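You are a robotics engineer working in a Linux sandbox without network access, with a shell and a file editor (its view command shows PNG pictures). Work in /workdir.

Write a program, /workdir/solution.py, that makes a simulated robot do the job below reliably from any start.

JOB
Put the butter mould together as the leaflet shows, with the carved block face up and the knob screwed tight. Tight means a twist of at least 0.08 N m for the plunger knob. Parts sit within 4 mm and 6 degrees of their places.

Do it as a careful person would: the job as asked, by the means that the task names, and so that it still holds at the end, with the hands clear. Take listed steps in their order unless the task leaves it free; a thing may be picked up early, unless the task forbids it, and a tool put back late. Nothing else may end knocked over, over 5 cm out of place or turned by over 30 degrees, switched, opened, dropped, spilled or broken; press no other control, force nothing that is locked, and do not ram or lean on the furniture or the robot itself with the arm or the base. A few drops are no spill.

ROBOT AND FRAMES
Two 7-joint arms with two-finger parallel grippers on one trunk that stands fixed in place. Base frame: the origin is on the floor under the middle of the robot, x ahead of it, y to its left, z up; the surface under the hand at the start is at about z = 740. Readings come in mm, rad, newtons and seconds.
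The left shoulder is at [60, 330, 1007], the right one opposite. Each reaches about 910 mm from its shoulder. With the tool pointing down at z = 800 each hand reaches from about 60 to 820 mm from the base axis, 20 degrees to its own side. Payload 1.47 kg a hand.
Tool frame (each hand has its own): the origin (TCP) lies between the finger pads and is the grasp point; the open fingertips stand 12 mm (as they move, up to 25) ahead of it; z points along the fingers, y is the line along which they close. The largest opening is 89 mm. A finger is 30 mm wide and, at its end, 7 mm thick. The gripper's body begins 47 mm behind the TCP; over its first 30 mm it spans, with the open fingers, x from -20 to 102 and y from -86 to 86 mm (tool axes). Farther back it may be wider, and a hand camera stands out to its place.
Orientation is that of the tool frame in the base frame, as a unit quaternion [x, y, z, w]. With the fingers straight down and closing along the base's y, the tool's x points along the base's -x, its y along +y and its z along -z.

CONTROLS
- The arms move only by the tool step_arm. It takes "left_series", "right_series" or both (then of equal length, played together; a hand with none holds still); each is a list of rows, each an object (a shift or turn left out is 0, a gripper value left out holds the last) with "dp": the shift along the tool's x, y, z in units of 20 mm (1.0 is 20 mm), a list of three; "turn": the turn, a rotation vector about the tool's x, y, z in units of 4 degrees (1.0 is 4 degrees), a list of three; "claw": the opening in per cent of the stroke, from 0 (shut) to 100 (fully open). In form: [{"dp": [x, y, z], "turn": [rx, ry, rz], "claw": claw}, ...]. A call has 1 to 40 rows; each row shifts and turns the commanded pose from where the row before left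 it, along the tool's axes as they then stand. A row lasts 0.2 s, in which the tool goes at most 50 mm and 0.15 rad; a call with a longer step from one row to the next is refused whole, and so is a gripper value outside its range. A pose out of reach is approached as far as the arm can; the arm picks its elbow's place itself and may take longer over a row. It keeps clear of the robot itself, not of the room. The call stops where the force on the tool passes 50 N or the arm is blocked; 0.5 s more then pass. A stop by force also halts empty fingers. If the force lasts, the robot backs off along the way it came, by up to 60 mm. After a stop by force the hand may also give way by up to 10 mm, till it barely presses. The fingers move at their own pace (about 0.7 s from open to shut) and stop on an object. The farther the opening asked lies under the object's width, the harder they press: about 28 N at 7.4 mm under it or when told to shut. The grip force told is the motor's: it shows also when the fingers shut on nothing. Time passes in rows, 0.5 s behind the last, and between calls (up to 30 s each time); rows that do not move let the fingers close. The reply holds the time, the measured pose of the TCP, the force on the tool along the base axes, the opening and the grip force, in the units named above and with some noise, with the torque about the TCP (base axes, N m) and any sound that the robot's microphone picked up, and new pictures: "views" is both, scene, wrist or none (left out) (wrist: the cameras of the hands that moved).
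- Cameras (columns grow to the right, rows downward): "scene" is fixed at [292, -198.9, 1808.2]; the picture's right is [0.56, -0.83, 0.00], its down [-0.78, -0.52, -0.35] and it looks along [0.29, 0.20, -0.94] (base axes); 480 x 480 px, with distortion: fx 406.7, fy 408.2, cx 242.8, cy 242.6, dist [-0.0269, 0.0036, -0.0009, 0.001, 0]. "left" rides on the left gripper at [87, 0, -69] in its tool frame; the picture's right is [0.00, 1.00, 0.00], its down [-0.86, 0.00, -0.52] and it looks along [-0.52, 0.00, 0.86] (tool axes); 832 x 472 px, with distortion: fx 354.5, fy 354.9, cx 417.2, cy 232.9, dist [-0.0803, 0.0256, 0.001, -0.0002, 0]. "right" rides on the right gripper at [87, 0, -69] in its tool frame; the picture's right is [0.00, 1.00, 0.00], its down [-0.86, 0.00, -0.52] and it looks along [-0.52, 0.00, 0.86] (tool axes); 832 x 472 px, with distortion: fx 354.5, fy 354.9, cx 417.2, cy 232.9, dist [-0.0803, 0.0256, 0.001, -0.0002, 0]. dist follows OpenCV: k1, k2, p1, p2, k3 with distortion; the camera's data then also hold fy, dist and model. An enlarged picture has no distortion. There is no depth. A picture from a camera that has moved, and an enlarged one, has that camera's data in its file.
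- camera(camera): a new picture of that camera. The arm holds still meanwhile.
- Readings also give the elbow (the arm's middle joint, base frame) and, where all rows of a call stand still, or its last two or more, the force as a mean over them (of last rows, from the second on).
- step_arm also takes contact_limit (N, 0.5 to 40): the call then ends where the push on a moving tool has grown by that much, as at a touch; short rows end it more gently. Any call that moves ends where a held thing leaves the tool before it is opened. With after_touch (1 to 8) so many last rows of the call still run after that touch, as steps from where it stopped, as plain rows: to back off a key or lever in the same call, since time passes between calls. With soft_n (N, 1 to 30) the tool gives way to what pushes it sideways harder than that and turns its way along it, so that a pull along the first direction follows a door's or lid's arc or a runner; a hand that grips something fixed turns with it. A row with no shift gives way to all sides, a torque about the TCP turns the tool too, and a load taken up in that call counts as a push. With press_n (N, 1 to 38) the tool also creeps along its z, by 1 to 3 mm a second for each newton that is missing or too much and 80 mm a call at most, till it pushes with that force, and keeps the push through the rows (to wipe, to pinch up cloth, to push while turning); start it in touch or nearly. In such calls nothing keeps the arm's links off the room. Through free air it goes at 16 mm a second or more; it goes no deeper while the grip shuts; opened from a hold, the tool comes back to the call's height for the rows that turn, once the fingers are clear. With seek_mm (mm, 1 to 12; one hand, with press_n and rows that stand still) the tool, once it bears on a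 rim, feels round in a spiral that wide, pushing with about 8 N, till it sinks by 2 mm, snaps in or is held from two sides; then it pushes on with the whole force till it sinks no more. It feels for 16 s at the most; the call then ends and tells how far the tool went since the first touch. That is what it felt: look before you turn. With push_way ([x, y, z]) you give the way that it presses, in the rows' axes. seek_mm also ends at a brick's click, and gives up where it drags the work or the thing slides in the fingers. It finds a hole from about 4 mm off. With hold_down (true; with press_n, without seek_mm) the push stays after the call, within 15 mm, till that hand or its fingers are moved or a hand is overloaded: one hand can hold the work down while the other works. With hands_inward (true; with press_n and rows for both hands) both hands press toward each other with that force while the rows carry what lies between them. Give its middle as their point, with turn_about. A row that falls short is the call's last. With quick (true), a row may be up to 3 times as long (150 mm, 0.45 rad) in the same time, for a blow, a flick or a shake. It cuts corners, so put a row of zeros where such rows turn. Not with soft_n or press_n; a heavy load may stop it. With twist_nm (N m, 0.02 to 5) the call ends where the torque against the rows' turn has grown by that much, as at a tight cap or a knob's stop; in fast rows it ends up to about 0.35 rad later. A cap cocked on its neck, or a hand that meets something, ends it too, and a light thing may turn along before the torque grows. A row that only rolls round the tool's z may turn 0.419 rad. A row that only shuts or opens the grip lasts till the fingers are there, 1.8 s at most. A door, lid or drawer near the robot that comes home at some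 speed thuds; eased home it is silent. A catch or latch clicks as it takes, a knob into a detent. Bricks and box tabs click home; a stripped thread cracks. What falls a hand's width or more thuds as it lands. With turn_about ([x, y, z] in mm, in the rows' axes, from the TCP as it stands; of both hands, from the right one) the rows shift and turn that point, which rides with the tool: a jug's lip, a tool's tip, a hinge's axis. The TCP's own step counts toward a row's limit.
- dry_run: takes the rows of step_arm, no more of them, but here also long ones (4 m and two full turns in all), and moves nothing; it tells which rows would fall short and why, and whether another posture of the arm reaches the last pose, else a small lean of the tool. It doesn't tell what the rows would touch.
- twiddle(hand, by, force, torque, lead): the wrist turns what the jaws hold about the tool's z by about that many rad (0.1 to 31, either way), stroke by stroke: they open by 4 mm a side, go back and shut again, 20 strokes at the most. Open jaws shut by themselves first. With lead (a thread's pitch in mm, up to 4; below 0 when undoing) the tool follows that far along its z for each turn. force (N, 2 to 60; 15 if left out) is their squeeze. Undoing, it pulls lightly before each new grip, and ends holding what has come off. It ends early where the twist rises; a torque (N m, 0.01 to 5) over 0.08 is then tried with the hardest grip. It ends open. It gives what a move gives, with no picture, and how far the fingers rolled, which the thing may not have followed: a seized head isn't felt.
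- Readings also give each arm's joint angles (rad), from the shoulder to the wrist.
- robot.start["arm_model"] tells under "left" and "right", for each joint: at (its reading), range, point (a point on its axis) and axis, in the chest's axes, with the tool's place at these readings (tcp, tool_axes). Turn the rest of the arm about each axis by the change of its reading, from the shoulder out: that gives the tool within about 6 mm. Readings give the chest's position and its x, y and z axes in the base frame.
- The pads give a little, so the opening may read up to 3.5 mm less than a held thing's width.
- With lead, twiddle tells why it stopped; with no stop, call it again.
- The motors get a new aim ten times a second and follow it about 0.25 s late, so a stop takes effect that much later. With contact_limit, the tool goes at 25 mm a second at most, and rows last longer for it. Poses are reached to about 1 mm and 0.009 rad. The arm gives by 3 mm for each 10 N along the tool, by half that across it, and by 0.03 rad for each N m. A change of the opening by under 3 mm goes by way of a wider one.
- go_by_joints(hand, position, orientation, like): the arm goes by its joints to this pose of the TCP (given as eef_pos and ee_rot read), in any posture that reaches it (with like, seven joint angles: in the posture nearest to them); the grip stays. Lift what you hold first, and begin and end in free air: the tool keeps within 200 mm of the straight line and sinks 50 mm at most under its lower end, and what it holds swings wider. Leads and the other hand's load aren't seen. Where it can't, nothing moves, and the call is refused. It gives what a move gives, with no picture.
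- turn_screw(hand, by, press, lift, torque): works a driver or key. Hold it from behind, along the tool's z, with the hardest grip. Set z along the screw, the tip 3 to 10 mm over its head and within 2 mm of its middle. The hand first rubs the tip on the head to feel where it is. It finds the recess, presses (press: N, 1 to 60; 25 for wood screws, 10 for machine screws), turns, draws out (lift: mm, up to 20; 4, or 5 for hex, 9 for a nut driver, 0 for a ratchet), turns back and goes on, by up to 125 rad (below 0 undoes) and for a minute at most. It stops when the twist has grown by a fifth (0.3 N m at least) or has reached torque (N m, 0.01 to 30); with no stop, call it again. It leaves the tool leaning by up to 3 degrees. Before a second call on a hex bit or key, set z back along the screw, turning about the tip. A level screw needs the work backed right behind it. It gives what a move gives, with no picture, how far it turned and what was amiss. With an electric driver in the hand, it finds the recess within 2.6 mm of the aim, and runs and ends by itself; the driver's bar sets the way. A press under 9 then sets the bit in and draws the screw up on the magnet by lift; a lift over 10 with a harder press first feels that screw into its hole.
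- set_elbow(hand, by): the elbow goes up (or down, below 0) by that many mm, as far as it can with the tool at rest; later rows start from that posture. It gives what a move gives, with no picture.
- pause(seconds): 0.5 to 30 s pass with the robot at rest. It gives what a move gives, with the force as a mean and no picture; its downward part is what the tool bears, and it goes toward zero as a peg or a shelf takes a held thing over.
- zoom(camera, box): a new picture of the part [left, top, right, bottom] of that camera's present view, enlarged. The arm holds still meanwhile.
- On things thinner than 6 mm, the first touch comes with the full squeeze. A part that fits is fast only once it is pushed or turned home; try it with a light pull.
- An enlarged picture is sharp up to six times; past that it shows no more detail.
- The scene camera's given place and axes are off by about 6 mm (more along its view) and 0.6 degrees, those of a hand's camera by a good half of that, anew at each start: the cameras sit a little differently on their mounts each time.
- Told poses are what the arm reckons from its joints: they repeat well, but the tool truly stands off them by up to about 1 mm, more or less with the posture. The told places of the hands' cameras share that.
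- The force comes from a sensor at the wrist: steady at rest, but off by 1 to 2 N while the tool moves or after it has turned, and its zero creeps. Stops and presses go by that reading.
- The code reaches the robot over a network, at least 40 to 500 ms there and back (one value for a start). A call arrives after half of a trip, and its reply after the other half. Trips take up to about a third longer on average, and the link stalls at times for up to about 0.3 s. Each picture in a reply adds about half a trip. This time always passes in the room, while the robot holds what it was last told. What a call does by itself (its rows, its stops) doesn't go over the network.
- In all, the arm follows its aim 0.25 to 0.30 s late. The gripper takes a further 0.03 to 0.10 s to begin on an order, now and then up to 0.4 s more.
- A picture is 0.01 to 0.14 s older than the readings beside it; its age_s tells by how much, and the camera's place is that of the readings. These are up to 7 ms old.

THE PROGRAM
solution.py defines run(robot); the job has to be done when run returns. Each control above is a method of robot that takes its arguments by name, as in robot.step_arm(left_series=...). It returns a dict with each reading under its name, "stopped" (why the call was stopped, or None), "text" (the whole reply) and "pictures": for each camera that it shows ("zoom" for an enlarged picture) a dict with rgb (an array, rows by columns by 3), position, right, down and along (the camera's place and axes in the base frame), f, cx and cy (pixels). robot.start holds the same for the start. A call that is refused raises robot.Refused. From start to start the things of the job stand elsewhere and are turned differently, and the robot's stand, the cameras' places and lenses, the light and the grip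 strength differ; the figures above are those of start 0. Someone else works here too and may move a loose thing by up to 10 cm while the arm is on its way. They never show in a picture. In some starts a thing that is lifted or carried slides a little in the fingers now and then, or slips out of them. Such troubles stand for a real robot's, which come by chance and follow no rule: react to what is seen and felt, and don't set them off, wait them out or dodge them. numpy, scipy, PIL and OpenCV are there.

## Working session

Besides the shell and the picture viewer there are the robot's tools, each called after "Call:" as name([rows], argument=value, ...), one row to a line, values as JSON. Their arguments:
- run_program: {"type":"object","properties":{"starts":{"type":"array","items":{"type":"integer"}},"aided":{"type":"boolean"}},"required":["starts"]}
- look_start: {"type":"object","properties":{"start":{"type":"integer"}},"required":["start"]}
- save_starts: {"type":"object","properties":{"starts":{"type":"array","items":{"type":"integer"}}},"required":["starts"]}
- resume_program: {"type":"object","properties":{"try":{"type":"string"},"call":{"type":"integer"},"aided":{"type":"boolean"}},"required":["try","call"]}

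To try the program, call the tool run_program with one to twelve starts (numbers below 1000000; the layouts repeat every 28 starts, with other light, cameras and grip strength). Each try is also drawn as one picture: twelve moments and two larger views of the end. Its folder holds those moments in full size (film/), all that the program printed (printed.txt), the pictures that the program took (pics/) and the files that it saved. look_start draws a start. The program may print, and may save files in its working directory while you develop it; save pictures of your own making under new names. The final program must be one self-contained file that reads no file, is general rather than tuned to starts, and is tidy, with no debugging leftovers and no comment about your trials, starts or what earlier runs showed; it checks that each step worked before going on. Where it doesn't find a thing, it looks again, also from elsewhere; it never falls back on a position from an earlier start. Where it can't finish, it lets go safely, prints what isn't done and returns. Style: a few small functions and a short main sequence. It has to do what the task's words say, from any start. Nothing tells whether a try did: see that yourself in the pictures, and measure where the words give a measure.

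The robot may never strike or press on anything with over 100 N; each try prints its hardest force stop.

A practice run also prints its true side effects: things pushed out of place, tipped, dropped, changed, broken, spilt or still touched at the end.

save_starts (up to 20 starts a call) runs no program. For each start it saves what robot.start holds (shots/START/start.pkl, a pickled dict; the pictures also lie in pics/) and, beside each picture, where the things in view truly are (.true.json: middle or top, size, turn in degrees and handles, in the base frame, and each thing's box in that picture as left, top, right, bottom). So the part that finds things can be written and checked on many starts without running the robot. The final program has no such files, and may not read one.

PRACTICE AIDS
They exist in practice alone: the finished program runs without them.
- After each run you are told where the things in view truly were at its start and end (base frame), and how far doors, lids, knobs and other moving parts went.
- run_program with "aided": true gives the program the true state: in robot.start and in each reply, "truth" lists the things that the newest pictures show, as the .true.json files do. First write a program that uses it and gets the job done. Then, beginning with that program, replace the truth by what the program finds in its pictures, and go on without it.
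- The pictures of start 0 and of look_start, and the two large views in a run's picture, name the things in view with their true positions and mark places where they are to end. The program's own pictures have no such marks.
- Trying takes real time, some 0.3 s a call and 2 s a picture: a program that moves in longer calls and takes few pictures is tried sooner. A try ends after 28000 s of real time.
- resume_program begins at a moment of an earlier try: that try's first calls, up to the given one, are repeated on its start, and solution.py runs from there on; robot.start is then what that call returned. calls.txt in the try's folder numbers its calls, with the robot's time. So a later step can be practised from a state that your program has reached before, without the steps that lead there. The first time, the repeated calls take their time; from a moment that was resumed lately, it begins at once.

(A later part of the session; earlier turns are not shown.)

```bash
cd /workdir && cat src/g_job.py; cat dbg.py
```

```text
# ---------------------------------------------------------------- the mould

ORDER = BLOCK, SIDE, SIDE, END, END, YOKE, YOKE, PLUNGER, KNOB
# The places of each kind of part in the base's frame; how far over its place it begins to go in, and waits.
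PLACES = {BLOCK: [flat(0, 0, 26)], SIDE: [flat(0, -32.5, 22), flat(0, 32.5, 22, np.pi)],
          END: [flat(x, 0, 30, np.pi / 2) for x in (-56.2, 56.2)], YOKE: [flat(x, 0, 53, np.pi / 2) for x in (-76.2, 76.2)],
          PLUNGER: [flat(0, 0, 42)], KNOB: [flat(0, 0, 109.4)]}
ENTRY = {BLOCK: 4, SIDE: 20, END: 52, YOKE: 29, PLUNGER: 52, KNOB: 11.6}
HOVER = {BLOCK: 18, SIDE: 28, END: 64, YOKE: 47, PLUNGER: 66, KNOB: 40}
# A part that stops less than this short of its place is past every rim: it has only slid in the fingers.
PAST_RIMS = {BLOCK: 2, SIDE: 5, END: 8, YOKE: 2.5, PLUNGER: 8}
# The grip on an upright part: width between the pads, height of the fingertips on the part, spare opening.
GRASP = {BASE: (50.8, 24.5, 7), BLOCK: (51, 4, 16), SIDE: (13, 32, 16), END: (12, 36, 16),
         YOKE: (16, 45.5, 18), PLUNGER: (24, 44, 18), KNOB: (42, 12, 18)}


def upright_grip(shape, yaw, shift=0.0):
    width, height, spare = GRASP[shape]
    T = tool_pose(vector(shift, 0, height + fingertip(width)), yaw)
    return Grip(T, T, width, width + spare)


def base_moves(bench):
    """The best way to slide the base: its goal, grip and arm, the loose parts in the way, and the lane that it needs."""
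    base = bench.base
    shifts = np.array([(0, 0, 0)] + [(x - base.pose[0, 3], y - base.pose[1, 3], turn) for x in range(340, 641, 20)
                                     for y in range(-120, 121, 20) for turn in range(-90, 91, 15)])

    def slid(share):
        return flat(*(base.pose[:2, 3] + share * shifts[:, :2]).T, TABLE, heading(base.pose) + share * shifts[:, 2] * DEG)

    goals = slid(1)
    used = apply(goals, [(76, 0, 0), (-76, 0, 0), (0, 33, 0), (0, -33, 0)])
    reach = np.max([norm((used - arm.shoulder)[..., :2]).max(1) for arm in bench.arms], 0)
    cost = reach.clip(600) + 0.2 * norm(shifts[:, :2]) + 0.2 * abs(shifts[:, 2]) + 30 * shifts.any(1)
    rim = BASE.outline(np.array([300, 0, 300]), 12)[0]
    swept = np.array([np.float32(apply(slid(share), rim[rim[:, 2] == 0])[..., :2]) for share in np.linspace(0, 1, 14)])
    loose, under = bench.things[2:], cells(swept)

    def meets(grid):
        gaps = distance_to(grid)[under].min(2)
        return (gaps < np.minimum(gaps[0] - 2, 15)).any(0)

    blocked = np.array([meets(footprint(placed(thing.pose, thing.items))) for thing in loose])
    barred = meets(bench.unknown + footprint(bench.others(base, *loose))) | (reach > 680)
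    for k in np.argsort(cost + 150 * blocked.sum(0) + 1e4 * barred)[:(~barred).sum()]:
        if k == 0:
            return None
        for arm, shift, yaw in itertools.product(bench.arms, (-70, 70), (0, np.pi)):
            grip = upright_grip(BASE, yaw, shift)
            tools = np.array([base.pose, goals[k]]) @ grip.held
            if arm.reaches(lifted(tools, 45), 4).all() and arm.stretch(tools).min() > 270 and np.ptp(arm.roll(tools)) < np.pi:
                in_way = [thing for thing, hit in zip(loose, blocked[:, k]) if hit]
                return goals[k], grip, arm, in_way, cv2.convexHull(swept[:, k].reshape(-1, 2))


def place_base(bench):
    """Takes a step towards having the base where both hands reach all of it; returns whether it is there."""
    move = base_moves(bench)
    if not move:
        return True
    goal, grip, arm, in_way, lane = move
    if in_way:
        shift_part(bench, in_way[0], lambda T: cv2.pointPolygonTest(lane, tuple(T[:2, 3]), True) < -85)
        return False
    pick(bench, arm, bench.base, grip)
    arm.follow(arm.path(goal @ inv(bench.base.pose) @ arm.aim, 8))
    release(arm, grip.opening)
    bench.base.pose = goal
    sight_base(bench, arm.look())
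    return True


def sight_base(bench, view):
    """The base's pose as this view shows it."""
    base = bench.base
    T, share = fit([view], base.items, base.pose, bench.others(base), (2, 2, 1, 0.15, 0.15, 0.8))
    if share < 0.72:
        base.lost = True
        raise Trouble("the mould is not where it was")
    base.pose = flat(*T[:2, 3], TABLE, heading(T))
    return T


def open_places(bench, shape):
    """The places still open for this kind of part, in each way round that it may sit."""
    taken = [T[:3, 3] for kind, T in bench.base.fitted if kind is shape]
    turns = {SIDE: [0], KNOB: np.arange(24) * 15 * DEG}.get(shape, [0, np.pi])
    return np.array([T @ flat(0, 0, 0, turn) for T in PLACES[shape] for turn in turns
                     if all(norm(T[:3, 3] - other) > 20 for other in taken)])


def seat_of(bench, part, height=2.0):
    """The part's pose in the base's frame, if it sits in an open place."""
    for place in open_places(bench, part.shape):
        off = inv(bench.base.pose @ place) @ part.pose
        turn = rotvec(off) * (1, 1, 0.3 if part.shape is KNOB else 1)
        if norm(off[:2, 3]) < 3.5 and -5 < off[2, 3] < height and norm(turn) < 4 * DEG and not part.lost:
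            return place @ flat(*off[:2, 3].clip(-1, 1), 0, heading(off).clip(-DEG, DEG))


def missing(bench):
    """Counts the parts that are seen in their places as fitted, and lists the kinds still to go in."""
    for part in bench.things[2:]:
        seat = seat_of(bench, part)
        if seat is not None and (bench.tight or part.shape is not KNOB):
            bench.things.remove(part)
            bench.base.fitted.append((part.shape, seat))
    left = list(ORDER)
    for shape, _ in bench.base.fitted:
        left.remove(shape)
    return left


def on_thread(bench, part):
    return part.shape is KNOB and seat_of(bench, part, ENTRY[KNOB] - 3) is not None


def strays(bench):
    """The loose parts that lie on the mould, the topmost first."""
    def over_base(part):
        return BASE.contains(apply(inv(bench.base.pose) @ part.pose, part.shape.sample) * (1.02, 1.03, 0)).any()

    found = [part for part in bench.things[2:] if over_base(part) and not (part.lost or on_thread(bench, part))]
    return sorted(found, key=lambda part: -apply(part.pose, part.shape.middle)[2])


def loose_part(bench, shape):
    """A part of this kind from the table, else from the rest."""
    if not any(thing.shape is shape for thing in bench.things):
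        rest = bench.rest
        _, T = rest.fitted.pop([kind for kind, _ in rest.fitted].index(shape))
        bench.things.append(Thing(shape, rest.pose @ T))
    return next(thing for thing in bench.things if thing.shape is shape)


def choose(bench, heights, shape, T):
    """The arm, grip and place that take an upright part at T straight into the mould, if there are any."""
    yaws = np.arange(0, 360, 15 if shape in (PLUNGER, KNOB) else 180) * DEG
    shifts, places, plans = 25 * np.cos(yaws) * (shape is SIDE), open_places(bench, shape), []
    grip = upright_grip(shape, yaws, shifts)
    starts, ends = T @ grip.held, lifted(bench.base.pose @ places[:, None] @ grip.held, HOVER[shape])
    for arm in bench.arms if T[2, 2] > 0.99999 else ():
        can = arm.reaches(lifted(starts, 70)) & is_clear(bench, arm, heights, starts, grip.opening)
        for place, tools in zip(places, ends) if can.any() else ():
            cost = (arm.roll(starts) ** 2 + arm.roll(tools) ** 2 + abs(np.sin(2 * yaws)) * (shape is PLUNGER)
                    + np.maximum(arm.stretch(starts), arm.stretch(tools)) / 50)
            plans += [(cost[k], arm, k, place) for k in np.flatnonzero(can & arm.reaches(tools))]
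    if plans:
        _, arm, k, place = min(plans, key=lambda plan: plan[0])
        return arm, upright_grip(shape, yaws[k], shifts[k]), place


def line_up(bench, arm, place):
    """From one picture of both the held part and the mould, brings the part just over its place.

    Returns the tool's pose with the part in its place.
    """
    shape = arm.part.shape
    view = arm.look()
    if refit_hold(bench, arm, view) < 0.5:
        raise Trouble(f"the {shape.name} is not seen as it should sit in the hand")
    goal = upright(sight_base(bench, view) @ place) @ inv(arm.hold)
    arm.go(lifted(goal, ENTRY[shape] + 4), 5, within=1)
    return goal


def jiggle(arm):
    """Circles under a light push, so that a part which rests on a rim finds its way in."""
    angle = np.linspace(0, 6 * np.pi, 31)
    size = np.sin(angle / 6)
    arm.wipe(arm.aim @ pose(2.2 * size[:, None] * bearing(angle), vector(0, 0, 0.7 * DEG * size * np.sin(1.6 * angle))), 4)


def insert(bench, arm, place):
    """Lowers the held part into its place, feeling its way."""
    shape = arm.part.shape
    for _ in range(2):
        goal = line_up(bench, arm, place)
        for jiggles in range(3):
            if jiggles:
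                jiggle(arm)
            arm.feel(lifted(arm.aim, goal[2, 3] - 4 - arm.aim[2, 3]), 4)
            if arm.tool[2, 3] - goal[2, 3] < (PAST_RIMS[shape] if jiggles else 2):
                return
        arm.go(lifted(goal, HOVER[shape]), 6)
    raise Trouble(f"the {shape.name} does not go in")


def set_on_thread(bench, arm, place):
    """Sets the held knob on the plunger's thread."""
    goal = line_up(bench, arm, place)
    if norm(arm.hold[:2, 3]) > 2.2 or lean(arm.hold) > 2.5 * DEG:
        raise Trouble("the knob sits askew in the fingers")
    if not arm.feel(lifted(goal, ENTRY[KNOB] - 6), 4, 1):
        raise Trouble("the knob does not meet the thread")


def tighten(bench, arm):
    """Turns the held knob until the twist rises to well over what counts as tight."""
    for _ in range(5):
        stopped = arm.call("twiddle", hand=arm.name, by=20, force=15, torque=0.15, lead=2)
        bench.tight, arm.aim = "torque asked" in stopped, arm.tool
        if bench.tight:
            return


def screw_on(bench, part, arm, grip, place):
    """Takes the knob to the thread, unless it sits there already, and screws it down."""
    started = on_thread(bench, part)
    pick(bench, arm, part, grip)
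    if not started:
        carry(bench, arm, lifted(bench.base.pose @ place, HOVER[KNOB]))
        set_on_thread(bench, arm, place)
    tighten(bench, arm)
    release(arm, grip.opening)
    part.pose = bench.base.pose @ place
    look_again(bench, part.pose[:3, 3])


def put_in(bench, part, arm, grip, place):
    """Takes a part to its place, and checks that it sits there."""
    pick(bench, arm, part, grip)
    carry(bench, arm, lifted(bench.base.pose @ place, HOVER[part.shape]))
    insert(bench, arm, place)
    release(arm, grip.width + 8)
    view = arm.look()
    seen = sight_base(bench, view)
    T, share = fit([view], part.items, seen @ place, bench.others(part), (1, 1, 1.5, 0.7, 0.7, 1))
    part.pose = bench.base.pose @ inv(seen) @ T
    if share < 0.7 or seat_of(bench, part) is None:
        raise Trouble(f"the {part.shape.name} is not seen in its place")


def fit_part(bench, shape):
    """Puts a part of this kind in its place, or first brings it to where a hand can do so."""
    in_way = strays(bench)
    part = bench.busy = in_way[0] if in_way else loose_part(bench, shape)
    if part.lost or bench.base.lost:
        raise Trouble(f"the {shape.name if part.lost else 'mould'} is not found")
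    heights = bench.heights(5, part)
    plan = part.shape is shape and len(in_way) < 2 and choose(bench, heights, shape, part.pose)
    if plan:
        (screw_on if shape is KNOB else put_in)(bench, part, *plan)
    else:
        shift_part(bench, part, lambda T: choose(bench, heights, part.shape, T))
        if in_way:
            look_again(bench, bench.base.pose[:3, 3])


def free_hands(bench):
    """Sets down what a hand still holds, and notes what has slipped out of it."""
    for arm in bench.arms:
        part = arm.part
        if part and not arm.holding:
            part.pose, part.lost, arm.part = arm.tool @ arm.hold, True, None
        elif part is bench.base and part:
            release(arm, GRASP[BASE][0] + GRASP[BASE][2])
            part.pose = flat(*part.pose[:2, 3], TABLE, heading(part.pose))
        elif part:
            lie = max(resting(part.shape)[0], key=lambda T: T[2, :3] @ (arm.tool @ arm.hold)[2, :3])
            goals = spots_for(bench, arm, part, lie, inv(arm.hold), arm.tool)
            set_down(bench, arm, goals[0]) if len(goals) else release(arm, arm.width + 14)


def recover(bench):
    """Frees the hands, and looks how things stand where the trouble arose."""
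    for arm in bench.arms:
        if arm.cramped and arm.part is not bench.base:
            arm.unwind()
    free_hands(bench)
    suspect = next((thing for thing in bench.things if thing.lost), bench.busy)
    look_again(bench, apply(suspect.pose, suspect.shape.middle))


def look_over(bench):
    """Takes stock of the table, from other viewpoints if something is not found."""
    for offset in [(0, 0, 0), (25, -30, -20), (-40, 40, 10), (0, -70, -40)]:
        try:
            for arm in bench.arms:
                arm.unwind()
            return take_stock(bench, offset)
        except Trouble as trouble:
            print(trouble)
    raise Trouble("the parts are not all found, so nothing is put together")


def assemble(bench):
    """Works through the leaflet's steps; after any trouble it looks again and goes on from what it sees."""
    attempts, left, troubled = collections.Counter(), ORDER, False
    while attempts[len(left)] < 20:
        attempts[len(left)] += 1
        try:
            if troubled:
                recover(bench)
            troubled, left = False, missing(bench)
            if not left:
                return
            if bench.base.fitted or place_base(bench):
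                fit_part(bench, left[0])
        except Trouble as trouble:
            print(trouble)
            troubled = True
    raise Trouble("still to be fitted: " + ", ".join(shape.name for shape in left))


def withdraw(bench):
    """Leaves the hands empty and clear of the work."""
    with contextlib.suppress(Trouble):
        free_hands(bench)
    for arm in bench.arms:
        with contextlib.suppress(Trouble):
            arm.park()


def run(robot):
    bench = Bench(robot)
    try:
        look_over(bench)
        assemble(bench)
        print("The mould is together, and the knob is tight.")
    except Trouble as trouble:
        print("Not done:", trouble)
    withdraw(bench)


# ======== development wrapper
import pickle, time, sys, traceback, io, base64, zlib
np.set_printoptions(precision=2, suppress=True, linewidth=200)
_run, _call, _fit, _look, _find, _follow = run, Arm.call, fit, Arm.look, find, Arm.follow
LOG = open('log.txt', 'w'); T0 = time.time(); REC = []; N = [0]; FITS = []; FINDS = []; LAST = [None]
_print = print
def log(*a): _print(*a, file=LOG, flush=True)
def print(*a): _print(f'[{N[0]}]', *[str(x)[:110] for x in a]); log('>>', *a)
def stack(): return '/'.join(f.name for f in traceback.extract_stack()[:-2] if f.name not in ('run', '<module>', 'step', 'call', '<lambda>', '<genexpr>', '<listcomp>', 'g', 'assemble', 'fit_part', 'follow') and f.name[0] != '_' and 'solution' in f.filename)
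def _c(self, control, **kw):
    N[0] += 1
    r = _call(self, control, **kw); R = self.reading; LAST[0] = R
    if control != 'camera':
        n = len(kw.get(self.name + '_series', []))
        log(N[0], f"{R['time_s']:.0f}s/{time.time()-T0:.0f}", self.name[0], stack(), n, self.tool[:3, 3], 'F', np.round(R[self.name + '_force'], 1), 'M', np.round(R[self.name + '_wrist_torque'], 2), 'w', self.opening, R[self.name + '_finger_force'], (r or '').replace('the force on the tool changed by as much as was asked', 'TOUCH').split('; the comm')[0][:110], R.get('sound', ''))
    return r
def _truth(shape, P, tag):
    c = apply(P, shape.middle)
    for t in sorted([t for t in LAST[0].get('truth', []) if shape.name in t['name']], key=lambda t: norm(c - t['centre']))[:1]:
        log('   truth', tag, shape.name, 'off', t['centre'] - c, 'tilt', t.get('tilt'), 'mine', round(np.arccos(P[2, 2].clip(-1, 1)) / DEG, 1), 'yaw', t['yaw'], 'mine', round(heading(P) / DEG, 1))
def _l(self):
    v = _look(self); v.no = N[0]
    if self.part: _truth(self.part.shape, self.tool @ self.hold, 'held')
    REC.append((N[0], self.name, dict(self.reading), self.mount, self.part and self.part.shape.name, self.hold)); return v
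def _n(items): return [(s.name, P) for s, P in items]
def _f(views, items, T, others=(), *a):
    U, share = _fit(views, items, T, others, *a)
    st = stack()
    if 'take_stock' not in st and 'detect' not in st and 'find' not in st:
        d = inv(T) @ U
        log('   fit', st.split('/')[-1], views[0].no, items[0][0].name, f'{share:.2f}', d[:3, 3], rotvec(d) / DEG)
        FITS.append((views[0].no, _n(items), T, U, _n(others), a))
    return U, share
def _fi(views, shape, near, others, *a):
    t = time.process_time(); U, share = _find(views, shape, near, others, *a)
    log('   FIND', [v.no for v in views], shape.name, f'{share:.2f}', apply(U, shape.middle), 'near', near, f'cpu {time.process_time()-t:.0f}'); _truth(shape, U, 'found')
    FINDS.append(([v.no for v in views], shape.name, near, _n(others), U, share)); return U, share
DROPS = {}
def _fo(self, poses, opening=None, touch=None):
    if self.part and len(poses) > 6 and stack().endswith('travel') and 'shift_part' not in stack() and 'recover' not in stack() and DROPS.get(self.part.shape.name):
        share, up, tilt = DROPS[self.part.shape.name].pop(0)
        if not share: return _follow(self, poses, opening, touch)
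        _follow(self, poses[:max(2, int(share * len(poses)) if share > 0 else len(poses) + share)])
        if up or tilt: self.go(lifted(self.aim, up) @ pose(rotvec=(tilt * DEG, 0, 0)))
        log('   TEST DROP'); self.grip(OPEN)
    return _follow(self, poses, opening, touch)
Arm.call, Arm.look, Arm.follow, fit, find = _c, _l, _fo, _f, _fi
SHAPES = {s.name: s for s in (BASE, REST, BLOCK, SIDE, END, YOKE, PLUNGER, KNOB)}
class _P(pickle.Pickler):
    def persistent_id(self, o):
        if isinstance(o, Shape): return 'S' + o.name if o.name in SHAPES else 'N'
        if isinstance(o, type) and o.__name__ in ('Arm', 'Bench', 'Thing'): return 'C' + o.__name__
        if isinstance(o, View): return 'N'
        if o is ROBOT[0]: return 'R'
        if isinstance(o, dict) and 'rgb' in o: return 'N'
class _U(pickle.Unpickler):
    def persistent_load(self, p): return {'S': lambda: SHAPES[p[1:]], 'C': lambda: globals()[p[1:]], 'N': lambda: None, 'R': lambda: ROBOT[0]}[p[0]]()
ROBOT = [None]
def save(bench):
    f = io.BytesIO(); _P(f).dump(bench); open(f'state{N[0]}.b64', 'wb').write(base64.b64encode(zlib.compress(f.getvalue())))
def saving(f):
    def g(bench, *a):
        log('== state', N[0], f.__name__, a and a[0].name, f'cpu {time.process_time():.0f}'); save(bench); return f(bench, *a)
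    return g
def _timed(f):
    def g(*a):
        t = time.process_time(); r = f(*a); log('   plan', a[1].shape.name, apply(a[1].pose, a[1].shape.middle), 'up', a[1].pose[2, :3], '->', r and (r[0].name, r[1].width, 'lean', round(lean(a[1].pose @ r[1].start) / DEG), round(lean(r[2] @ r[1].held) / DEG), apply(r[2], a[1].shape.middle), 'up', r[2][2, :3]), f'cpu {time.process_time()-t:.0f}'); return r
    return g
fit_part, place_base, recover, plan_shift = saving(fit_part), saving(place_base), saving(recover), _timed(plan_shift)
def run(robot):
    ROBOT[0] = robot
    try:
        if RESUME:
            N[0] = RESUME[0]; bench = _U(io.BytesIO(zlib.decompress(base64.b64decode(RESUME[1])))).load()
            if len(RESUME) > 2: recover(bench)
            assemble(bench)
            for arm in bench.arms: arm.park()
        else: _run(robot)
    except Exception: _print(''.join(l for l in traceback.format_exc().splitlines(True) if l.strip(' ^~\n'))[-700:])
    pickle.dump((REC, FITS, FINDS), open('rec.pkl', 'wb'))
    _print(f'real {time.time()-T0:.0f} cpu {time.process_time():.0f}')
```

```bash
cd /workdir && cat runs/038_start37/printed.txt | head -60; grep -n "way\|>>\|== state\|plan" runs/038_start37/log.txt | cut -c1-200 | head -90; cat lib.py; cat t30.py; cat show.py
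```

```text
spoil block y
[53] the block is not where it was
[96] the block is not where it was
spoil side y
spoil side z
[185] the side lies another way round than it seemed
[277] the yoke does not go in
[320] the yoke does not go in
[355] the right arm fell short of its aim
[387] the left arm fell short of its aim
[412] the left arm fell short of its aim
[437] the left arm fell short of its aim
[462] the left arm fell short of its aim
[487] the left arm fell short of its aim
[512] the left arm fell short of its aim
[537] the left arm fell short of its aim
[562] the left arm fell short of its aim
[587] the left arm fell short of its aim
[613] the left arm fell short of its aim
[638] the left arm fell short of its aim
[663] the left arm fell short of its aim
[688] the left arm fell short of its aim
[713] the left arm fell short of its aim
[738] the left arm fell short of its aim
[763] the left arm fell short of its aim
[788] the left arm fell short of its aim
[828] the mould is not where it was
Traceback (most recent call last):
  File "solution.py", line 1659, in run
    assemble(bench)
  File "solution.py", line 1561, in assemble
    raise Trouble("still to be fitted: " + ", ".join(shape.name for shape in left))
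<run_path>.Trouble: still to be fitted: side, yoke, yoke, plunger, knob

real 2149 cpu 64
1:== state 19 place_base () cpu 0
2:   plan block [ 568.99 -233.72  748.  ] up [-0.  0. -1.] -> ('right', 51, 'lean', 21, 69, array([ 570. , -210. ,  789.5]), 'up', array([1., 0., 0.])) cpu 1
7:   way False block [1. 1. 1.] up -1.0
23:   plan block [ 570.  -210.   789.5] up [1. 0. 0.] -> ('right', 51, 'lean', 30, 60, array([ 660., -300.,  748.]), 'up', array([0., 0., 1.])) cpu 0
31:   way False block [1. 1. 1.] up 0.0
47:== state 48 fit_part block cpu 4
54:>> the block is not where it was
55:== state 53 recover () cpu 4
61:   way True block [1. 1. 1.] up -1.0
64:== state 62 place_base () cpu 8
65:== state 62 fit_part block cpu 8
66:   plan block [ 659.33 -299.88  748.  ] up [ 0. -0. -1.] -> ('right', 51, 'lean', 52, 38, array([ 510. , -330. ,  789.5]), 'up', array([-1.,  0.,  0.])) cpu 0
71:   fit way_round 65 blank 0.94 [0.07 0.03 2.05] [0.25 0.42 0.02]
72:   way True block [1. 1. 1.] up -1.0
88:== state 75 place_base () cpu 9
89:== state 75 fit_part block cpu 9
90:   plan block [ 510.  -330.   789.5] up [-1.  0.  0.] -> ('left', 51, 'lean', 54, 36, array([ 450., -300.,  748.]), 'up', array([0., 0., 1.])) cpu 0
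98:   fit way_round 81 blank 0.86 [ 1.   -0.06 -0.17] [ 0.1   0.1  -0.03]
99:   way True block [1. 1. 1.] up 0.0
116:== state 92 place_base () cpu 10
117:== state 92 fit_part block cpu 10
123:>> the block is not where it was
124:== state 96 recover () cpu 10
131:   way True block [1. 1. 1.] up 1.0
134:== state 104 place_base () cpu 14
135:== state 104 fit_part block cpu 15
136:   plan block [ 512.01 -291.01  749.13] up [ 0.   -0.04  1.  ] -> ('right', 51, 'lean', 2, 0, array([ 540., -300.,  748.]), 'up', array([0., 0., 1.])) cpu 0
140:   fit way_round 106 blank 0.90 [ 0.09  0.21 -1.28] [0.87 0.31 0.09]
141:   way True block [1. 1. 1.] up 1.0
157:== state 116 place_base () cpu 15
158:== state 116 fit_part block cpu 16
162:   fit way_round 118 blank 0.94 [-0.08 -0.04 -0.15] [-0.03  0.08  0.01]
163:   way True block [1. 1. 1.] up 1.0
189:   plan side [656.92 205.57 776.  ] up [-0.  0. -1.] -> ('left', 13, 'lean', 36, 54, array([600., 390., 830.]), 'up', array([-1.,  0.,  0.])) cpu 1
197:   way False side [1. 1. 1.] up -1.0
213:   plan side [600. 390. 830.] up [-1.  0.  0.] -> ('left', 13, 'lean', 28, 62, array([690., 390., 770.]), 'up', array([0., 0., 1.])) cpu 0
219:   way False side [1. 1. 1.] up 0.0
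236:== state 162 fit_part side cpu 20
244:   fit way_round 168 blank 0.91 [ 0.35  0.1  -0.81] [ 0.12 -0.09 -0.  ]
245:   way True side [1. 1. 1.] up 1.0
271:== state 181 fit_part side cpu 21
277:   fit way_round 185 blank 0.96 [ 0.06 -0.17  0.04] [-0.17  0.01 -0.03]
278:   way True side [-1. -1.  1.] up 1.0
279:>> the side lies another way round than it seemed
280:== state 185 recover () cpu 22
285:== state 193 fit_part side cpu 22
289:   fit way_round 195 blank 0.95 [0.17 0.08 0.23] [ 0.09 -0.22  0.  ]
290:   way True side [1. 1. 1.] up 1.0
318:== state 210 fit_part end piece cpu 24
350:== state 228 fit_part end piece cpu 25
383:== state 247 fit_part yoke cpu 26
432:>> the yoke does not go in
433:== state 277 recover () cpu 27
456:== state 294 fit_part yoke cpu 29
501:>> the yoke does not go in
502:== state 320 recover () cpu 30
527:   way True side [1. 1. 1.] up -1.0
530:== state 337 fit_part side cpu 37
531:   plan side [495.29 -32.55 791.98] up [ 0.    0.05 -1.  ] -> ('right', 13, 'lean', 34, 56, array([450., 150., 830.]), 'up', array([1., 0., 0.])) cpu 0
536:   fit way_round 340 blank 0.89 [0.21 0.01 0.35] [-0.    0.15  0.01]
537:   way True side [1. 1. 1.] up -1.0
558:>> the right arm fell short of its aim
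559:== state 355 recover () cpu 38
566:== state 365 fit_part side cpu 39
567:   plan side [450. 150. 830.] up [1. 0. 0.] -> ('left', 13, 'lean', 41, 49, array([450., 240., 770.]), 'up', array([0., 0., 1.])) cpu 0
571:   fit way_round 367 blank 0.90 [-0.21 -0.    0.66] [ 0.    0.64 -0.14]
572:   way True side [1. 1. 1.] up 0.0
588:== state 377 fit_part side cpu 40
594:   fit way_round 381 blank 0.95 [-0.12  0.07 -0.2 ] [ 0.09  0.04 -0.01]
595:   way True side [1. 1. 1.] up 1.0
602:>> the left arm fell short of its aim
603:== state 387 recover () cpu 40
622:== state 404 fit_part side cpu 41
626:   fit way_round 406 blank 0.95 [-0.03  0.26  0.2 ] [ 0.25  0.07 -0.04]
627:   way True side [1. 1. 1.] up 1.0
634:>> the left arm fell short of its aim
635:== state 412 recover () cpu 41
654:== state 429 fit_part side cpu 42
658:   fit way_round 431 blank 0.95 [0.04 0.25 0.06] [ 0.26  0.   -0.01]
659:   way True side [1. 1. 1.] up 1.0
666:>> the left arm fell short of its aim
667:== state 437 recover () cpu 43
686:== state 454 fit_part side cpu 44
690:   fit way_round 456 blank 0.94 [0.01 0.27 0.06] [ 0.27  0.   -0.02]
691:   way True side [1. 1. 1.] up 1.0
698:>> the left arm fell short of its aim
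699:== state 462 recover () cpu 44
718:== state 479 fit_part side cpu 45
722:   fit way_round 481 blank 0.95 [ 0.11  0.2  -0.04] [ 0.21 -0.1  -0.01]
723:   way True side [1. 1. 1.] up 1.0
exec(open('dev.py').read())
import copy
SH={s.name:s for s in (BASE,REST,BLOCK,SIDE,END,YOKE,PLUNGER,KNOB)}
def load(run):
    REC,FITS,*rest=pickle.load(open(glob.glob(f"runs/{run}*")[0]+"/rec.pkl","rb")); globals()["FINDS"]=rest and rest[0]; b=Bench(FR()); arms={a.name:a for a in b.arms}
    R={r[0]:r for r in REC}
    def view(no):
        _,n,r,m,p,h=R[no]; a=copy.copy(arms[n]); a.mount=[x for x in REC if x[1]==n][-1][3]; return mkview(a,r)
    return R,FITS,view
def named(l): return [(SH[n],P) for n,P in l]
class Stop(Exception): pass
def stock(run):
    R,FITS,view=load(run); b=Bench(FR(int(run.split('start')[1]))); arms={a.name:a for a in b.arms}
    V=[mkview(arms[R[n][1]],R[n][2]) for n in sorted(R)[:8]]
    globals()['survey']=lambda *a:V
    t=time.time(); take_stock(b,0); print(run,'stock',round(time.time()-t,1)); return b
def raw(run):
    """bench + view(no, opening) from a final-build run's pics (needs shots/START)"""
    d=glob.glob(f'runs/{run}*')[0]; b=Bench(FR(int(run.split('start')[1]))); arms={a.name:a for a in b.arms}
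    def view(no,opening=OPEN):
        f=glob.glob(f'{d}/pics/{no:03d}_*.png')[0]; n=f[:-4].split('_')[-1]; a=arms[n]; j=json.load(open(f[:-4]+'.json'))
        j['rgb']=cv2.imread(f)[:,:,::-1].copy()
        T=pose(j['position'],Rotation.from_matrix(np.c_[j['right'],j['down'],j['along']]).as_rotvec())@inv(a.told_mount)
        return mkview(a,{'pictures':{n:j},n+'_eef_pos':T[:3,3],n+'_ee_rot':Rotation.from_matrix(T[:3,:3]).as_quat(),n+'_grip_width':opening})
    nos=sorted(int(f.split('/')[-1].split('_')[0]) for f in glob.glob(f'{d}/pics/*.png'))[3:]
    return b,view,nos
def rawstock(run,first=0):
    b,view,nos=raw(run); V=[view(n,10) for n in nos[first:first+8]]; globals()['survey']=lambda *a:V
    take_stock(b,0); return b,view,nos
__name__='x'; exec(open('t28.py').read())
src=open('src/c_tumbled.py').read(); src=src[src.index('def way_round'):src.index('def foot_down')].replace('return T @ flips(shape)[marks.argmax()]','return marks-3*np.eye(len(marks))[0]'); exec(src)
for tag,sh,V,T,others in cases(sys.argv[1:]):
    T,s=fit(V,[(sh,SAME)],T,others,(1.5,1.5,1.5,2,2,2),pose(apply(T,sh.middle))); ms=[]
    F=flips(sh)
    for f in F:   # start from each (possibly wrong) flip
        U,_=fit(V,[(sh,SAME)],T@f,others,(1.5,1.5,1.5,2,2,2),pose(apply(T,sh.middle)))
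        m=way_round(V,sh,U,others); ok=np.array([(np.allclose(f@g,SAME,atol=.01) if sh is SIDE else (f@g)[2,2]>.9) for g in F])
        ms.append(m[ok].max()-m[~ok].max())
    print(sh.name,tag,len(V),f'{s:.2f} up {T[2,2]:.1f}',np.round(ms),flush=True)
exec(open('lib.py').read())
if __name__=='__main__':
    R,FITS,view=load(sys.argv[1]); ims=[]
    for no in map(int,sys.argv[2:]):
        v=view(no); F=[f for f in FITS if f[0]==no]
        items=[i for f in F for i in placed(f[3],named(f[1]))]
        im=draw(v,items) if items else cv2.resize(v.lens['rgb'][:,:,::-1],None,fx=2,fy=2)
        cv2.putText(im,str(no),(10,40),0,1.3,(0,255,255),2); ims.append(im)
    sheet(ims,'v/a.png',1 if len(ims)==1 else 2,1400 if len(ims)==1 else 832)
```

```bash
cd /workdir && sed -n 236,270p runs/038_start37/log.txt | cut -c1-220; echo ...; sed -n 530,640p runs/038_start37/log.txt | cut -c1-220
```

```text
== state 162 fit_part side cpu 20
163 297s/304 l put_in/pick/travel/unwind 8 [594.  391.2 960.3] F [-0.3  0.2 -0.1] M [-0.01 -0.04 -0.03] w 27.3 0.0  
164 299s/305 l put_in/pick/travel/unwind 5 [499.9 390.3 960.5] F [0.  0.2 0. ] M [-0.03  0.   -0.04] w 27.3 0.0  
165 302s/308 l put_in/pick/travel/unwind 0 [ 400.3  429.8 1030.5] F [-0.7  0.4 -0.2] M [-0.05 -0.11 -0.01] w 27.3 0.1  
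166 306s/311 l put_in/pick/travel 12 [714.3 390.  848.6] F [-0.7  0.2 -0.2] M [-0.04 -0.11 -0.01] w 29.4 0.1  
167 306s/312 l put_in/pick/travel/go 1 [715.1 390.2 843.1] F [-0.6  0.1  0.1] M [-0.01 -0.1   0.  ] w 29.4 0.1  
   fit refit 168 side 0.75 [ 1.16  0.23 -0.  ] [0.   0.   0.28]
   fit refit 168 side 0.75 [ 1.55  0.23 -0.14] [0.   0.   0.29]
   fit way_round 168 blank 0.91 [ 0.35  0.1  -0.81] [ 0.12 -0.09 -0.  ]
   way True side [1. 1. 1.] up 1.0
169 310s/316 l put_in/pick/feel 10 [716.7 390.4 798.3] F [0.1 0.  0.1] M [0.01 0.01 0.  ] w 29.4 0.0  
170 311s/317 l put_in/pick/grip 2 [716.2 390.4 797.9] F [ 0.  -0.1  1.1] M [0.   0.22 0.  ] w 12.7 26.1  
   fit pick 171 side 0.68 [ 0.84  0.18 -0.39] [-0.02  0.01 -0.02]
172 312s/320 l put_in/carry/travel/go 2 [716.  390.2 813.9] F [ 0.1 -0.2 -1.1] M [ 0.03 -0.01 -0.01] w 12.7 26.2  
173 319s/329 l put_in/carry/travel 31 [516.8 -21.1 863.3] F [ 0.2  0.4 -0.9] M [-0.04  0.01 -0.01] w 12.7 25.5  
   fit refit 174 side 0.66 [-0.01  0.05 -0.11] [ 0.   -0.14  0.01]
   fit refit 174 side 0.66 [ 0.1  -0.04 -0.63] [ 0.01 -0.42  0.09]
   fit refit 174 side 0.67 [ 0.09 -0.07  4.94] [ 0.02 -0.39  0.11]
   fit refit 174 side 0.63 [-1.16 -1.12  2.07] [ 0.01 -0.07  0.39]
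   fit refit 174 side 0.60 [-1.61 -0.44  4.58] [-0.08  0.56 -0.05]
   fit refit 174 side 0.52 [-3.06 -0.84  2.86] [0.04 2.67 0.22]
175 321s/333 l put_in/carry/go 3 [516.3 -20.6 848.3] F [-0.1  0.  -0.9] M [ 0.   -0.03  0.  ] w 12.7 25.9  
   fit refit 176 side 0.63 [ 0.14 -0.02 -0.03] [-0.    0.06  0.  ]
   fit refit 176 side 0.64 [ 0.04 -0.08 -0.15] [-0.01  0.46  0.02]
   fit refit 176 side 0.63 [-0.   -0.09  5.45] [-0.01  0.42  0.05]
   fit refit 176 side 0.58 [-1.38 -1.03  2.91] [0.03 1.3  0.25]
   fit refit 176 side 0.52 [-0.07  0.02  6.91] [0.02 0.01 0.02]
   fit refit 176 side 0.49 [-0.15 -0.65  3.57] [0.08 0.59 0.43]
   fit sight_base 176 base 0.98 [ 0.17 -0.28 -0.05] [-0.25  0.03  0.04]
177 322s/336 l put_in/insert/line_up/go 1 [516.3 -20.6 844.6] F [ 0.1 -0.1 -1. ] M [ 0.02 -0.01  0.01] w 12.7 25.6  
178 326s/342 l put_in/insert/feel 15 [517.  -20.4 819.7] F [ 0.   0.1 -0.1] M [ 0.03 -0.07 -0.06] w 12.7 25.8 stopped in row 15 (left hand): TOUCH 
179 327s/343 l put_in/release/grip 2 [516.9 -20.3 819.8] F [-0.2  0.   0.1] M [ 0.   -0.03  0.  ] w 21.1 0.0  
180 329s/344 l put_in/release/go 5 [516.5 -20.4 864.8] F [-0.4 -0.2  0.2] M [ 0.02 -0.06  0.  ] w 21.1 0.1  
   fit sight_base 181 base 0.98 [ 0.05 -0.06 -0.17] [-0.22 -0.   -0.01]
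   fit put_in 181 side 0.72 [ 0.19 -0.46 -1.09] [ 0.15  0.14 -0.05]
...
== state 337 fit_part side cpu 37
   plan side [495.29 -32.55 791.98] up [ 0.    0.05 -1.  ] -> ('right', 13, 'lean', 34, 56, array([450., 150., 830.]), 'up', array([1., 0., 0.])) cpu 0
338 634s/780 r shift_part/pick/travel 16 [465.7 -49.4 880.2] F [-0.2  1.4  1.4] M [-0.24  0.07 -0.11] w 28.5 0.0  
339 635s/782 r shift_part/pick/travel/go 2 [465.9 -49.  857.3] F [0.1 1.1 1.5] M [-0.2   0.11 -0.07] w 28.5 0.1  
   fit refit 340 side 0.89 [0.62 1.62 0.09] [-0.   -0.    0.05]
   fit refit 340 side 0.89 [1.19 1.64 0.14] [-0.   -0.    0.05]
   fit way_round 340 blank 0.89 [0.21 0.01 0.35] [-0.    0.15  0.01]
   way True side [1. 1. 1.] up -1.0
341 638s/786 r shift_part/pick/feel 9 [487.1 -36.  819.7] F [ 0.   0.  -0.2] M [ 0.02 -0.02  0.01] w 28.5 0.0  
342 640s/788 r shift_part/pick/grip 2 [487.2 -36.4 819.6] F [ 0.2 -1.5  0. ] M [-0.11  0.07  0.05] w 13.3 26.2  
   fit pick 343 side 0.89 [ 0.37 -0.45  0.36] [-0.    0.01 -0.  ]
344 642s/794 r shift_part/set_down/carry/travel/go 7 [486.2 -36.7 917.7] F [ 0.  0. -1.] M [-0.01  0.    0.  ] w 13.3 25.6  
345 649s/806 r shift_part/set_down/carry/travel 32 [423.1 140.3 862. ] F [-0.6 -3.2 -4. ] M [ 0.36 -0.41  0.32] w 12.7 25.2  
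   fit refit 346 side 0.93 [-0.09 -0.11  0.09] [-0.    0.02  0.01]
   fit refit 346 side 0.93 [-0.52 -0.12  1.06] [-0.   -0.18  0.04]
   fit refit 346 side 0.93 [ 4.92 -0.09  0.87] [-0.    0.51  0.06]
   fit refit 346 side 0.58 [-0.04 -0.07  1.1 ] [-0.   -0.06  0.05]
   fit refit 346 side 0.73 [-0.   -0.04  1.12] [-0.   -0.02  0.05]
   fit refit 346 side 0.70 [ 0.   -0.02  1.21] [ 0.   -0.11  0.04]
347 651s/810 r shift_part/set_down/carry/go 3 [423.1 139.7 848.1] F [-1.  -3.1 -3.9] M [ 0.37 -0.4   0.31] w 12.7 25.4  
348 653s/814 r shift_part/set_down/feel 9 [423.3 140.  839.2] F [-0.2 -0.1  0.5] M [ 0.01 -0.03  0.01] w 12.7 26.1 stopped in row 8 (right hand): TOUCH 
349 654s/815 r shift_part/set_down/release/grip 2 [423.3 140.1 839.2] F [-0.1  0.1  0. ] M [-0.01  0.   -0.01] w 27.3 0.2  
350 656s/817 r shift_part/set_down/release/go 5 [387.4 127.7 864.5] F [-0.2  0.  -0.1] M [ 0.01 -0.02  0.  ] w 27.3 0.1  
351 658s/819 r look_again/look_round/travel/go 5 [387.8 127.7 937.3] F [0.  0.2 0.2] M [-0.03  0.02 -0.02] w 27.3 0.0  
352 664s/826 r look_again/look_round/travel 38 [465.8 -19.1 937.9] F [0.6 2.3 2.9] M [-0.35  0.2  -0.04] w 88.7 0.0  
353 665s/827 r look_again/look_round/travel/go 5 [465.4 -20.1 938.2] F [0.7 2.7 2.9] M [-0.41  0.21 -0.07] w 88.7 0.0  
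354 666s/828 r look_again/look_round/travel/go 5 [465.7 -21.1 938.2] F [0.5 2.8 2.9] M [-0.43  0.18 -0.07] w 88.7 0.0  
355 667s/828 r look_again/look_round/travel/go 5 [465.7 -22.  938.1] F [0.5 2.8 2.7] M [-0.42  0.18 -0.08] w 88.7 0.0  
>> the right arm fell short of its aim
== state 355 recover () cpu 38
356 668s/830 r recover/unwind 2 [465.3 -23.4 949.7] F [0.7 2.9 2.9] M [-0.44  0.22 -0.08] w 88.7 0.0  
357 674s/836 r recover/unwind 0 [ 399.6 -430.  1030.1] F [0.6 2.6 2.7] M [-0.37  0.1   0.01] w 88.7 0.0  
358 678s/839 l recover/look_again/look_round/travel 17 [402.2  97.9 966. ] F [ 0.3 -0.6  0. ] M [0.09 0.05 0.  ] w 88.3 0.2  
360 681s/842 l recover/look_again/look_round/travel 10 [484.5  89.4 965.7] F [-0.3 -0.6  0.1] M [ 0.08 -0.03  0.  ] w 88.3 0.0  
362 684s/846 l recover/look_again/look_round/travel 10 [518.  167.  965.7] F [-0.1 -0.4  0.2] M [ 0.06 -0.01 -0.01] w 88.3 0.0  
364 687s/850 l recover/look_again/look_round/travel 10 [454.5 219.8 965.5] F [ 0.2 -0.6  0.1] M [ 0.09  0.03 -0.01] w 88.3 0.1  
== state 365 fit_part side cpu 39
   plan side [450. 150. 830.] up [1. 0. 0.] -> ('left', 13, 'lean', 41, 49, array([450., 240., 770.]), 'up', array([0., 0., 1.])) cpu 0
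366 690s/854 l shift_part/pick/travel 10 [504.3 169.9 902.5] F [-0.2 -0.9  0.4] M [ 0.1  -0.06 -0.09] w 29.1 0.0  
   fit refit 367 side 0.94 [ 0.02 -0.22 -0.53] [ 0.12  0.   -0.  ]
   fit refit 367 side 0.94 [ 0.3  -0.47 -0.6 ] [-0.11 -0.    0.  ]
   fit way_round 367 blank 0.90 [-0.21 -0.    0.66] [ 0.    0.64 -0.14]
   way True side [1. 1. 1.] up 0.0
368 693s/858 l shift_part/pick/feel 10 [475.3 158.8 867.8] F [-0.2  0.   0.2] M [ 0.   -0.04  0.01] w 29.1 0.1  
369 694s/860 l shift_part/pick/grip 2 [475.3 158.7 867.9] F [-0.3  0.3  0. ] M [0.04 0.01 0.  ] w 12.7 21.1  
   fit pick 370 side 0.91 [-0.07  0.25 -1.27] [-0.32 -0.01  0.15]
371 696s/863 l shift_part/set_down/carry/travel/go 2 [475.4 159.7 885.9] F [ 0.1  0.1 -0.9] M [-0.01 -0.02  0.01] w 13.3 21.2  
372 701s/868 l shift_part/set_down/carry/travel 20 [456.9 202.4 823.2] F [ 0.7  1.  -1. ] M [-0.12  0.07  0.1 ] w 13.3 22.0  
   fit refit 373 side 0.94 [ 0.03  0.12 -0.03] [-0.    0.01  0.  ]
   fit refit 373 side 0.93 [ 0.05  0.15 -0.16] [-0.04  0.31  0.09]
   fit refit 373 side 0.93 [-0.32  0.14  5.35] [-0.05  0.6   0.09]
   fit refit 373 side 0.92 [-1.05  0.15 10.44] [-0.04  1.09  0.1 ]
   fit refit 373 side 0.75 [-2.3   0.03  9.34] [0.01 3.79 0.06]
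   fit refit 373 side 0.50 [-4.48 -0.43  4.72] [-0.02  3.6   0.02]
374 702s/871 l shift_part/set_down/carry/go 3 [457.  202.2 808.3] F [ 0.6  0.9 -0.9] M [-0.13  0.06  0.08] w 13.3 21.6  
375 704s/873 l shift_part/set_down/feel 9 [457.1 202.4 798.4] F [0.2 0.  0. ] M [0.05 0.01 0.01] w 13.3 21.3 stopped in row 8 (left hand): TOUCH 
376 706s/875 l shift_part/set_down/release/grip 2 [457.  202.4 798.4] F [0.1 0.  0.1] M [0.   0.01 0.02] w 27.3 0.0  
377 708s/876 l shift_part/set_down/release/go 5 [462.1 168.5 828.5] F [0.  0.1 0. ] M [-0.01  0.    0.  ] w 27.3 0.1  
== state 377 fit_part side cpu 40
378 709s/877 l put_in/pick/travel/go 3 [462.1 168.5 860.6] F [ 0.   0.2 -0.1] M [0.01 0.   0.  ] w 27.3 0.1  
379 715s/882 l put_in/pick/travel 26 [454.  216.2 859.8] F [-0.5 -0.5 -0.1] M [ 0.08 -0.08 -0.01] w 29.4 0.1  
380 716s/883 l put_in/pick/travel/go 2 [453.6 215.6 842.6] F [-0.3 -0.7  0.1] M [ 0.09 -0.06  0.  ] w 29.4 0.0  
   fit refit 381 side 0.96 [ 0.32  0.09 -0.  ] [0.   0.   0.13]
   fit refit 381 side 0.96 [ 0.32  0.08 -0.07] [0.   0.   0.13]
   fit way_round 381 blank 0.95 [-0.12  0.07 -0.2 ] [ 0.09  0.04 -0.01]
   way True side [1. 1. 1.] up 1.0
382 719s/887 l put_in/pick/feel 10 [454.1 214.3 797.3] F [-0.1 -0.1 -0.4] M [ 0.01 -0.01  0.01] w 29.4 0.0  
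383 720s/889 l put_in/pick/grip 2 [454.4 214.3 798. ] F [ 0.  -0.2  0. ] M [-0.06 -0.05  0.01] w 12.7 26.0  
   fit pick 384 side 0.94 [ 0.2  -0.26  0.12] [ 0.04  0.04 -0.  ]
385 722s/892 l put_in/carry/travel/go 2 [454.1 214.8 813.3] F [ 0.1  0.2 -1.1] M [-0.04  0.01  0.  ] w 12.7 25.8  
386 726s/900 l put_in/carry/travel 19 [519.  -19.3 916.9] F [ 0.1 -0.1 -0.9] M [ 0.01 -0.01  0.01] w 12.7 26.0  
387 728s/902 l put_in/carry/travel/go 4 [524.3 -30.3 887.7] F [ 3.2 -7.9 27.6] M [-0.38 -0.11  0.  ] w 12.7 27.0  
>> the left arm fell short of its aim
== state 387 recover () cpu 40
388 730s/905 l recover/unwind 4 [520.1 -22.2 934.4] F [ 0.2  0.1 -1. ] M [0.01 0.   0.  ] w 12.7 25.8  
389 731s/907 l recover/unwind 2 [495.6 -22.6 934.7] F [ 0.2  0.2 -1. ] M [-0.02  0.01  0.  ] w 12.7 25.5  
390 733s/910 l recover/unwind 0 [ 399.1  431.5 1029.9] F [ 0.   0.3 -0.5] M [-0.02 -0.03  0.  ] w 12.7 25.9  
391 737s/916 l recover/free_hands/set_down/carry/travel 15 [414.9 389.4 822.5] F [-0.1 -0.2 -1.1] M [ 0.03 -0.05  0.  ] w 12.7 26.1  
   fit refit 392 side 0.91 [-0.05 -0.01  0.77] [-0.    0.09  0.  ]
   fit refit 392 side 0.95 [-0.75  0.02  2.82] [-0.12  1.15 -0.07]
   fit refit 392 side 0.95 [-0.75  0.03  8.7 ] [-0.12  1.11 -0.07]
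   fit refit 392 side 0.66 [-0.65 -0.25  8.7 ] [-0.05  0.72  0.12]
   fit refit 392 side 0.46 [-3.06  0.55  5.2 ] [-0.08 -0.31  0.04]
   fit refit 392 side 0.06 [3.68 1.47 0.14] [ 0.02 -0.94  0.03]
393 738s/920 l recover/free_hands/set_down/carry/go 3 [416.  389.8 806.9] F [-0.1  0.  -1. ] M [ 0.   -0.04  0.  ] w 12.7 25.7  
394 741s/923 l recover/free_hands/set_down/feel 9 [416.1 389.9 796.4] F [-0.1  0.3  0.4] M [-0.03 -0.09  0.  ] w 12.7 26.4 stopped in row 8 (left hand): TOUCH 
395 742s/924 l recover/free_hands/set_down/release/grip 2 [416.2 389.8 796.4] F [ 0.   0.2 -0.1] M [-0.03  0.    0.  ] w 27.3 0.1  
396 744s/927 l recover/free_hands/set_down/release/go 5 [416.1 390.  841.2] F [ 0.   0.2 -0.2] M [-0.03  0.   -0.01] w 27.3 0.2  
397 747s/930 l recover/look_again/look_round/travel 12 [439.7 319.7 965.9] F [ 0.  -0.2 -0.1] M [0.03 0.01 0.  ] w 88.7 0.2  
399 750s/934 l recover/look_again/look_round/travel 10 [454.5 362.8 965.5] F [-0.2  0.  -0.1] M [ 0.01 -0.03  0.  ] w 88.7 0.0  
401 752s/937 l recover/look_again/look_round/travel 10 [434.3 444.6 964.8] F [ 0.2  0.  -0.1] M [0.   0.03 0.  ] w 88.7 0.1  
403 755s/942 l recover/look_again/look_round/travel 10 [412.2 473.2 964.8] F [0.2 0.1 0.1] M [0.   0.03 0.  ] w 88.7 0.2  
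== state 404 fit_part side cpu 41
405 759s/947 l put_in/pick/travel 15 [415.  389.6 842.6] F [-0.1  0.2  0. ] M [-0.03 -0.02  0.  ] w 29.4 0.1  
   fit refit 406 side 0.96 [ 0.91  0.27 -0.  ] [ 0.    0.   -0.33]
   fit refit 406 side 0.96 [ 0.95  0.28 -0.  ] [ 0.    0.   -0.34]
   fit way_round 406 blank 0.95 [-0.03  0.26  0.2 ] [ 0.25  0.07 -0.04]
   way True side [1. 1. 1.] up 1.0
407 762s/952 l put_in/pick/feel 10 [416.3 390.  797.7] F [ 0.1 -0.2  0. ] M [0.03 0.02 0.  ] w 29.4 0.1  
408 764s/954 l put_in/pick/grip 2 [416.2 390.  797.8] F [0.  0.1 0.1] M [ 0.01  0.   -0.02] w 13.3 25.2  
   fit pick 409 side 0.95 [ 0.08 -0.1   0.25] [0.09 0.02 0.16]
410 765s/957 l put_in/carry/travel/go 2 [415.6 389.6 813. ] F [ 0.  -0.2 -0.8] M [ 0.04 -0.02 -0.01] w 12.7 24.7  
411 772s/969 l put_in/carry/travel 29 [517.3 -19.8 917.6] F [ 0.4 -0.4 -0.7] M [0.05 0.03 0.  ] w 12.7 25.6  
412 773s/972 l put_in/carry/travel/go 4 [523.2 -30.4 887.3] F [ 2.6 -7.7 27.4] M [-0.32 -0.1  -0.02] w 12.7 26.6  
>> the left arm fell short of its aim
== state 412 recover () cpu 41
413 775s/974 l recover/unwind 4 [519.5 -21.7 934.4] F [ 0.2 -0.2 -0.8] M [0.03 0.   0.  ] w 12.7 25.2  
414 776s/976 l recover/unwind 2 [496.4 -22.1 934.5] F [ 0.  -0.1 -1. ] M [ 0.04 -0.01 -0.01] w 12.7 25.5  
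415 779s/981 l recover/unwind 0 [ 400.2  429.5 1030. ] F [ 0.1 -0.3 -1. ] M [ 0.04  0.   -0.01] w 12.7 25.8  
416 783s/988 l recover/free_hands/set_down/carry/travel 15 [415.5 388.6 821.9] F [ 0.1 -0.4 -1. ] M [ 0.07 -0.01 -0.01] w 12.7 25.4  
   fit refit 417 side 0.90 [-0.16  0.06  1.01] [ 0.   -0.17  0.  ]
```

```bash
cd /workdir && python3 show.py 038_start37 168 173 179 180 2>&1 | tail -3; ls runs/038_start37/pics | sed -n 1,200p | tr '\n' ' ' | cut -c1-1500
```

```text
                                             ~~~~~^^^^^^
  File "<string>", line 10, in named
KeyError: 'blank'
026_right.json 026_right.png 030_right.json 030_right.png 034_right.json 034_right.png 038_right.json 038_right.png 051_right.json 051_right.png 055_right.json 055_right.png 059_right.json 059_right.png 071_right.json 071_right.png 074_right.json 074_right.png 077_right.json 077_right.png 079_right.json 079_right.png 081_right.json 081_right.png 086_right.json 086_right.png 089_right.json 089_right.png 093_right.json 093_right.png 105_left.json 105_left.png 109_left.json 109_left.png 113_left.json 113_left.png 123_right.json 123_right.png 125_right.json 125_right.png 127_right.json 127_right.png 130_right.json 130_right.png 132_right.json 132_right.png 134_right.json 134_right.png 138_right.json 138_right.png 141_right.json 141_right.png 148_right.json 148_right.png 151_right.json 151_right.png 155_right.json 155_right.png 157_right.json 157_right.png 162_right.json 162_right.png 169_left.json 169_left.png 172_left.json 172_left.png 176_left.json 176_left.png 185_left.json 185_left.png 188_left.json 188_left.png 193_left.json 193_left.png 204_left.json 204_left.png 207_left.json 207_left.png 211_left.json 211_left.png 213_left.json 213_left.png 218_left.json 218_left.png 222_left.json 222_left.png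 225_left.json 225_left.png 227_left.json 227_left.png 229_left.json 229_left.png 231_left.json 231_left.png 233_left.json 233_left.png 237_left.json 237_left.png 241_left.json 241_left.png 243_left.json 243_left.png 249_left.json 249_left.png 254_left.json 254_left.png 257_left.json
```

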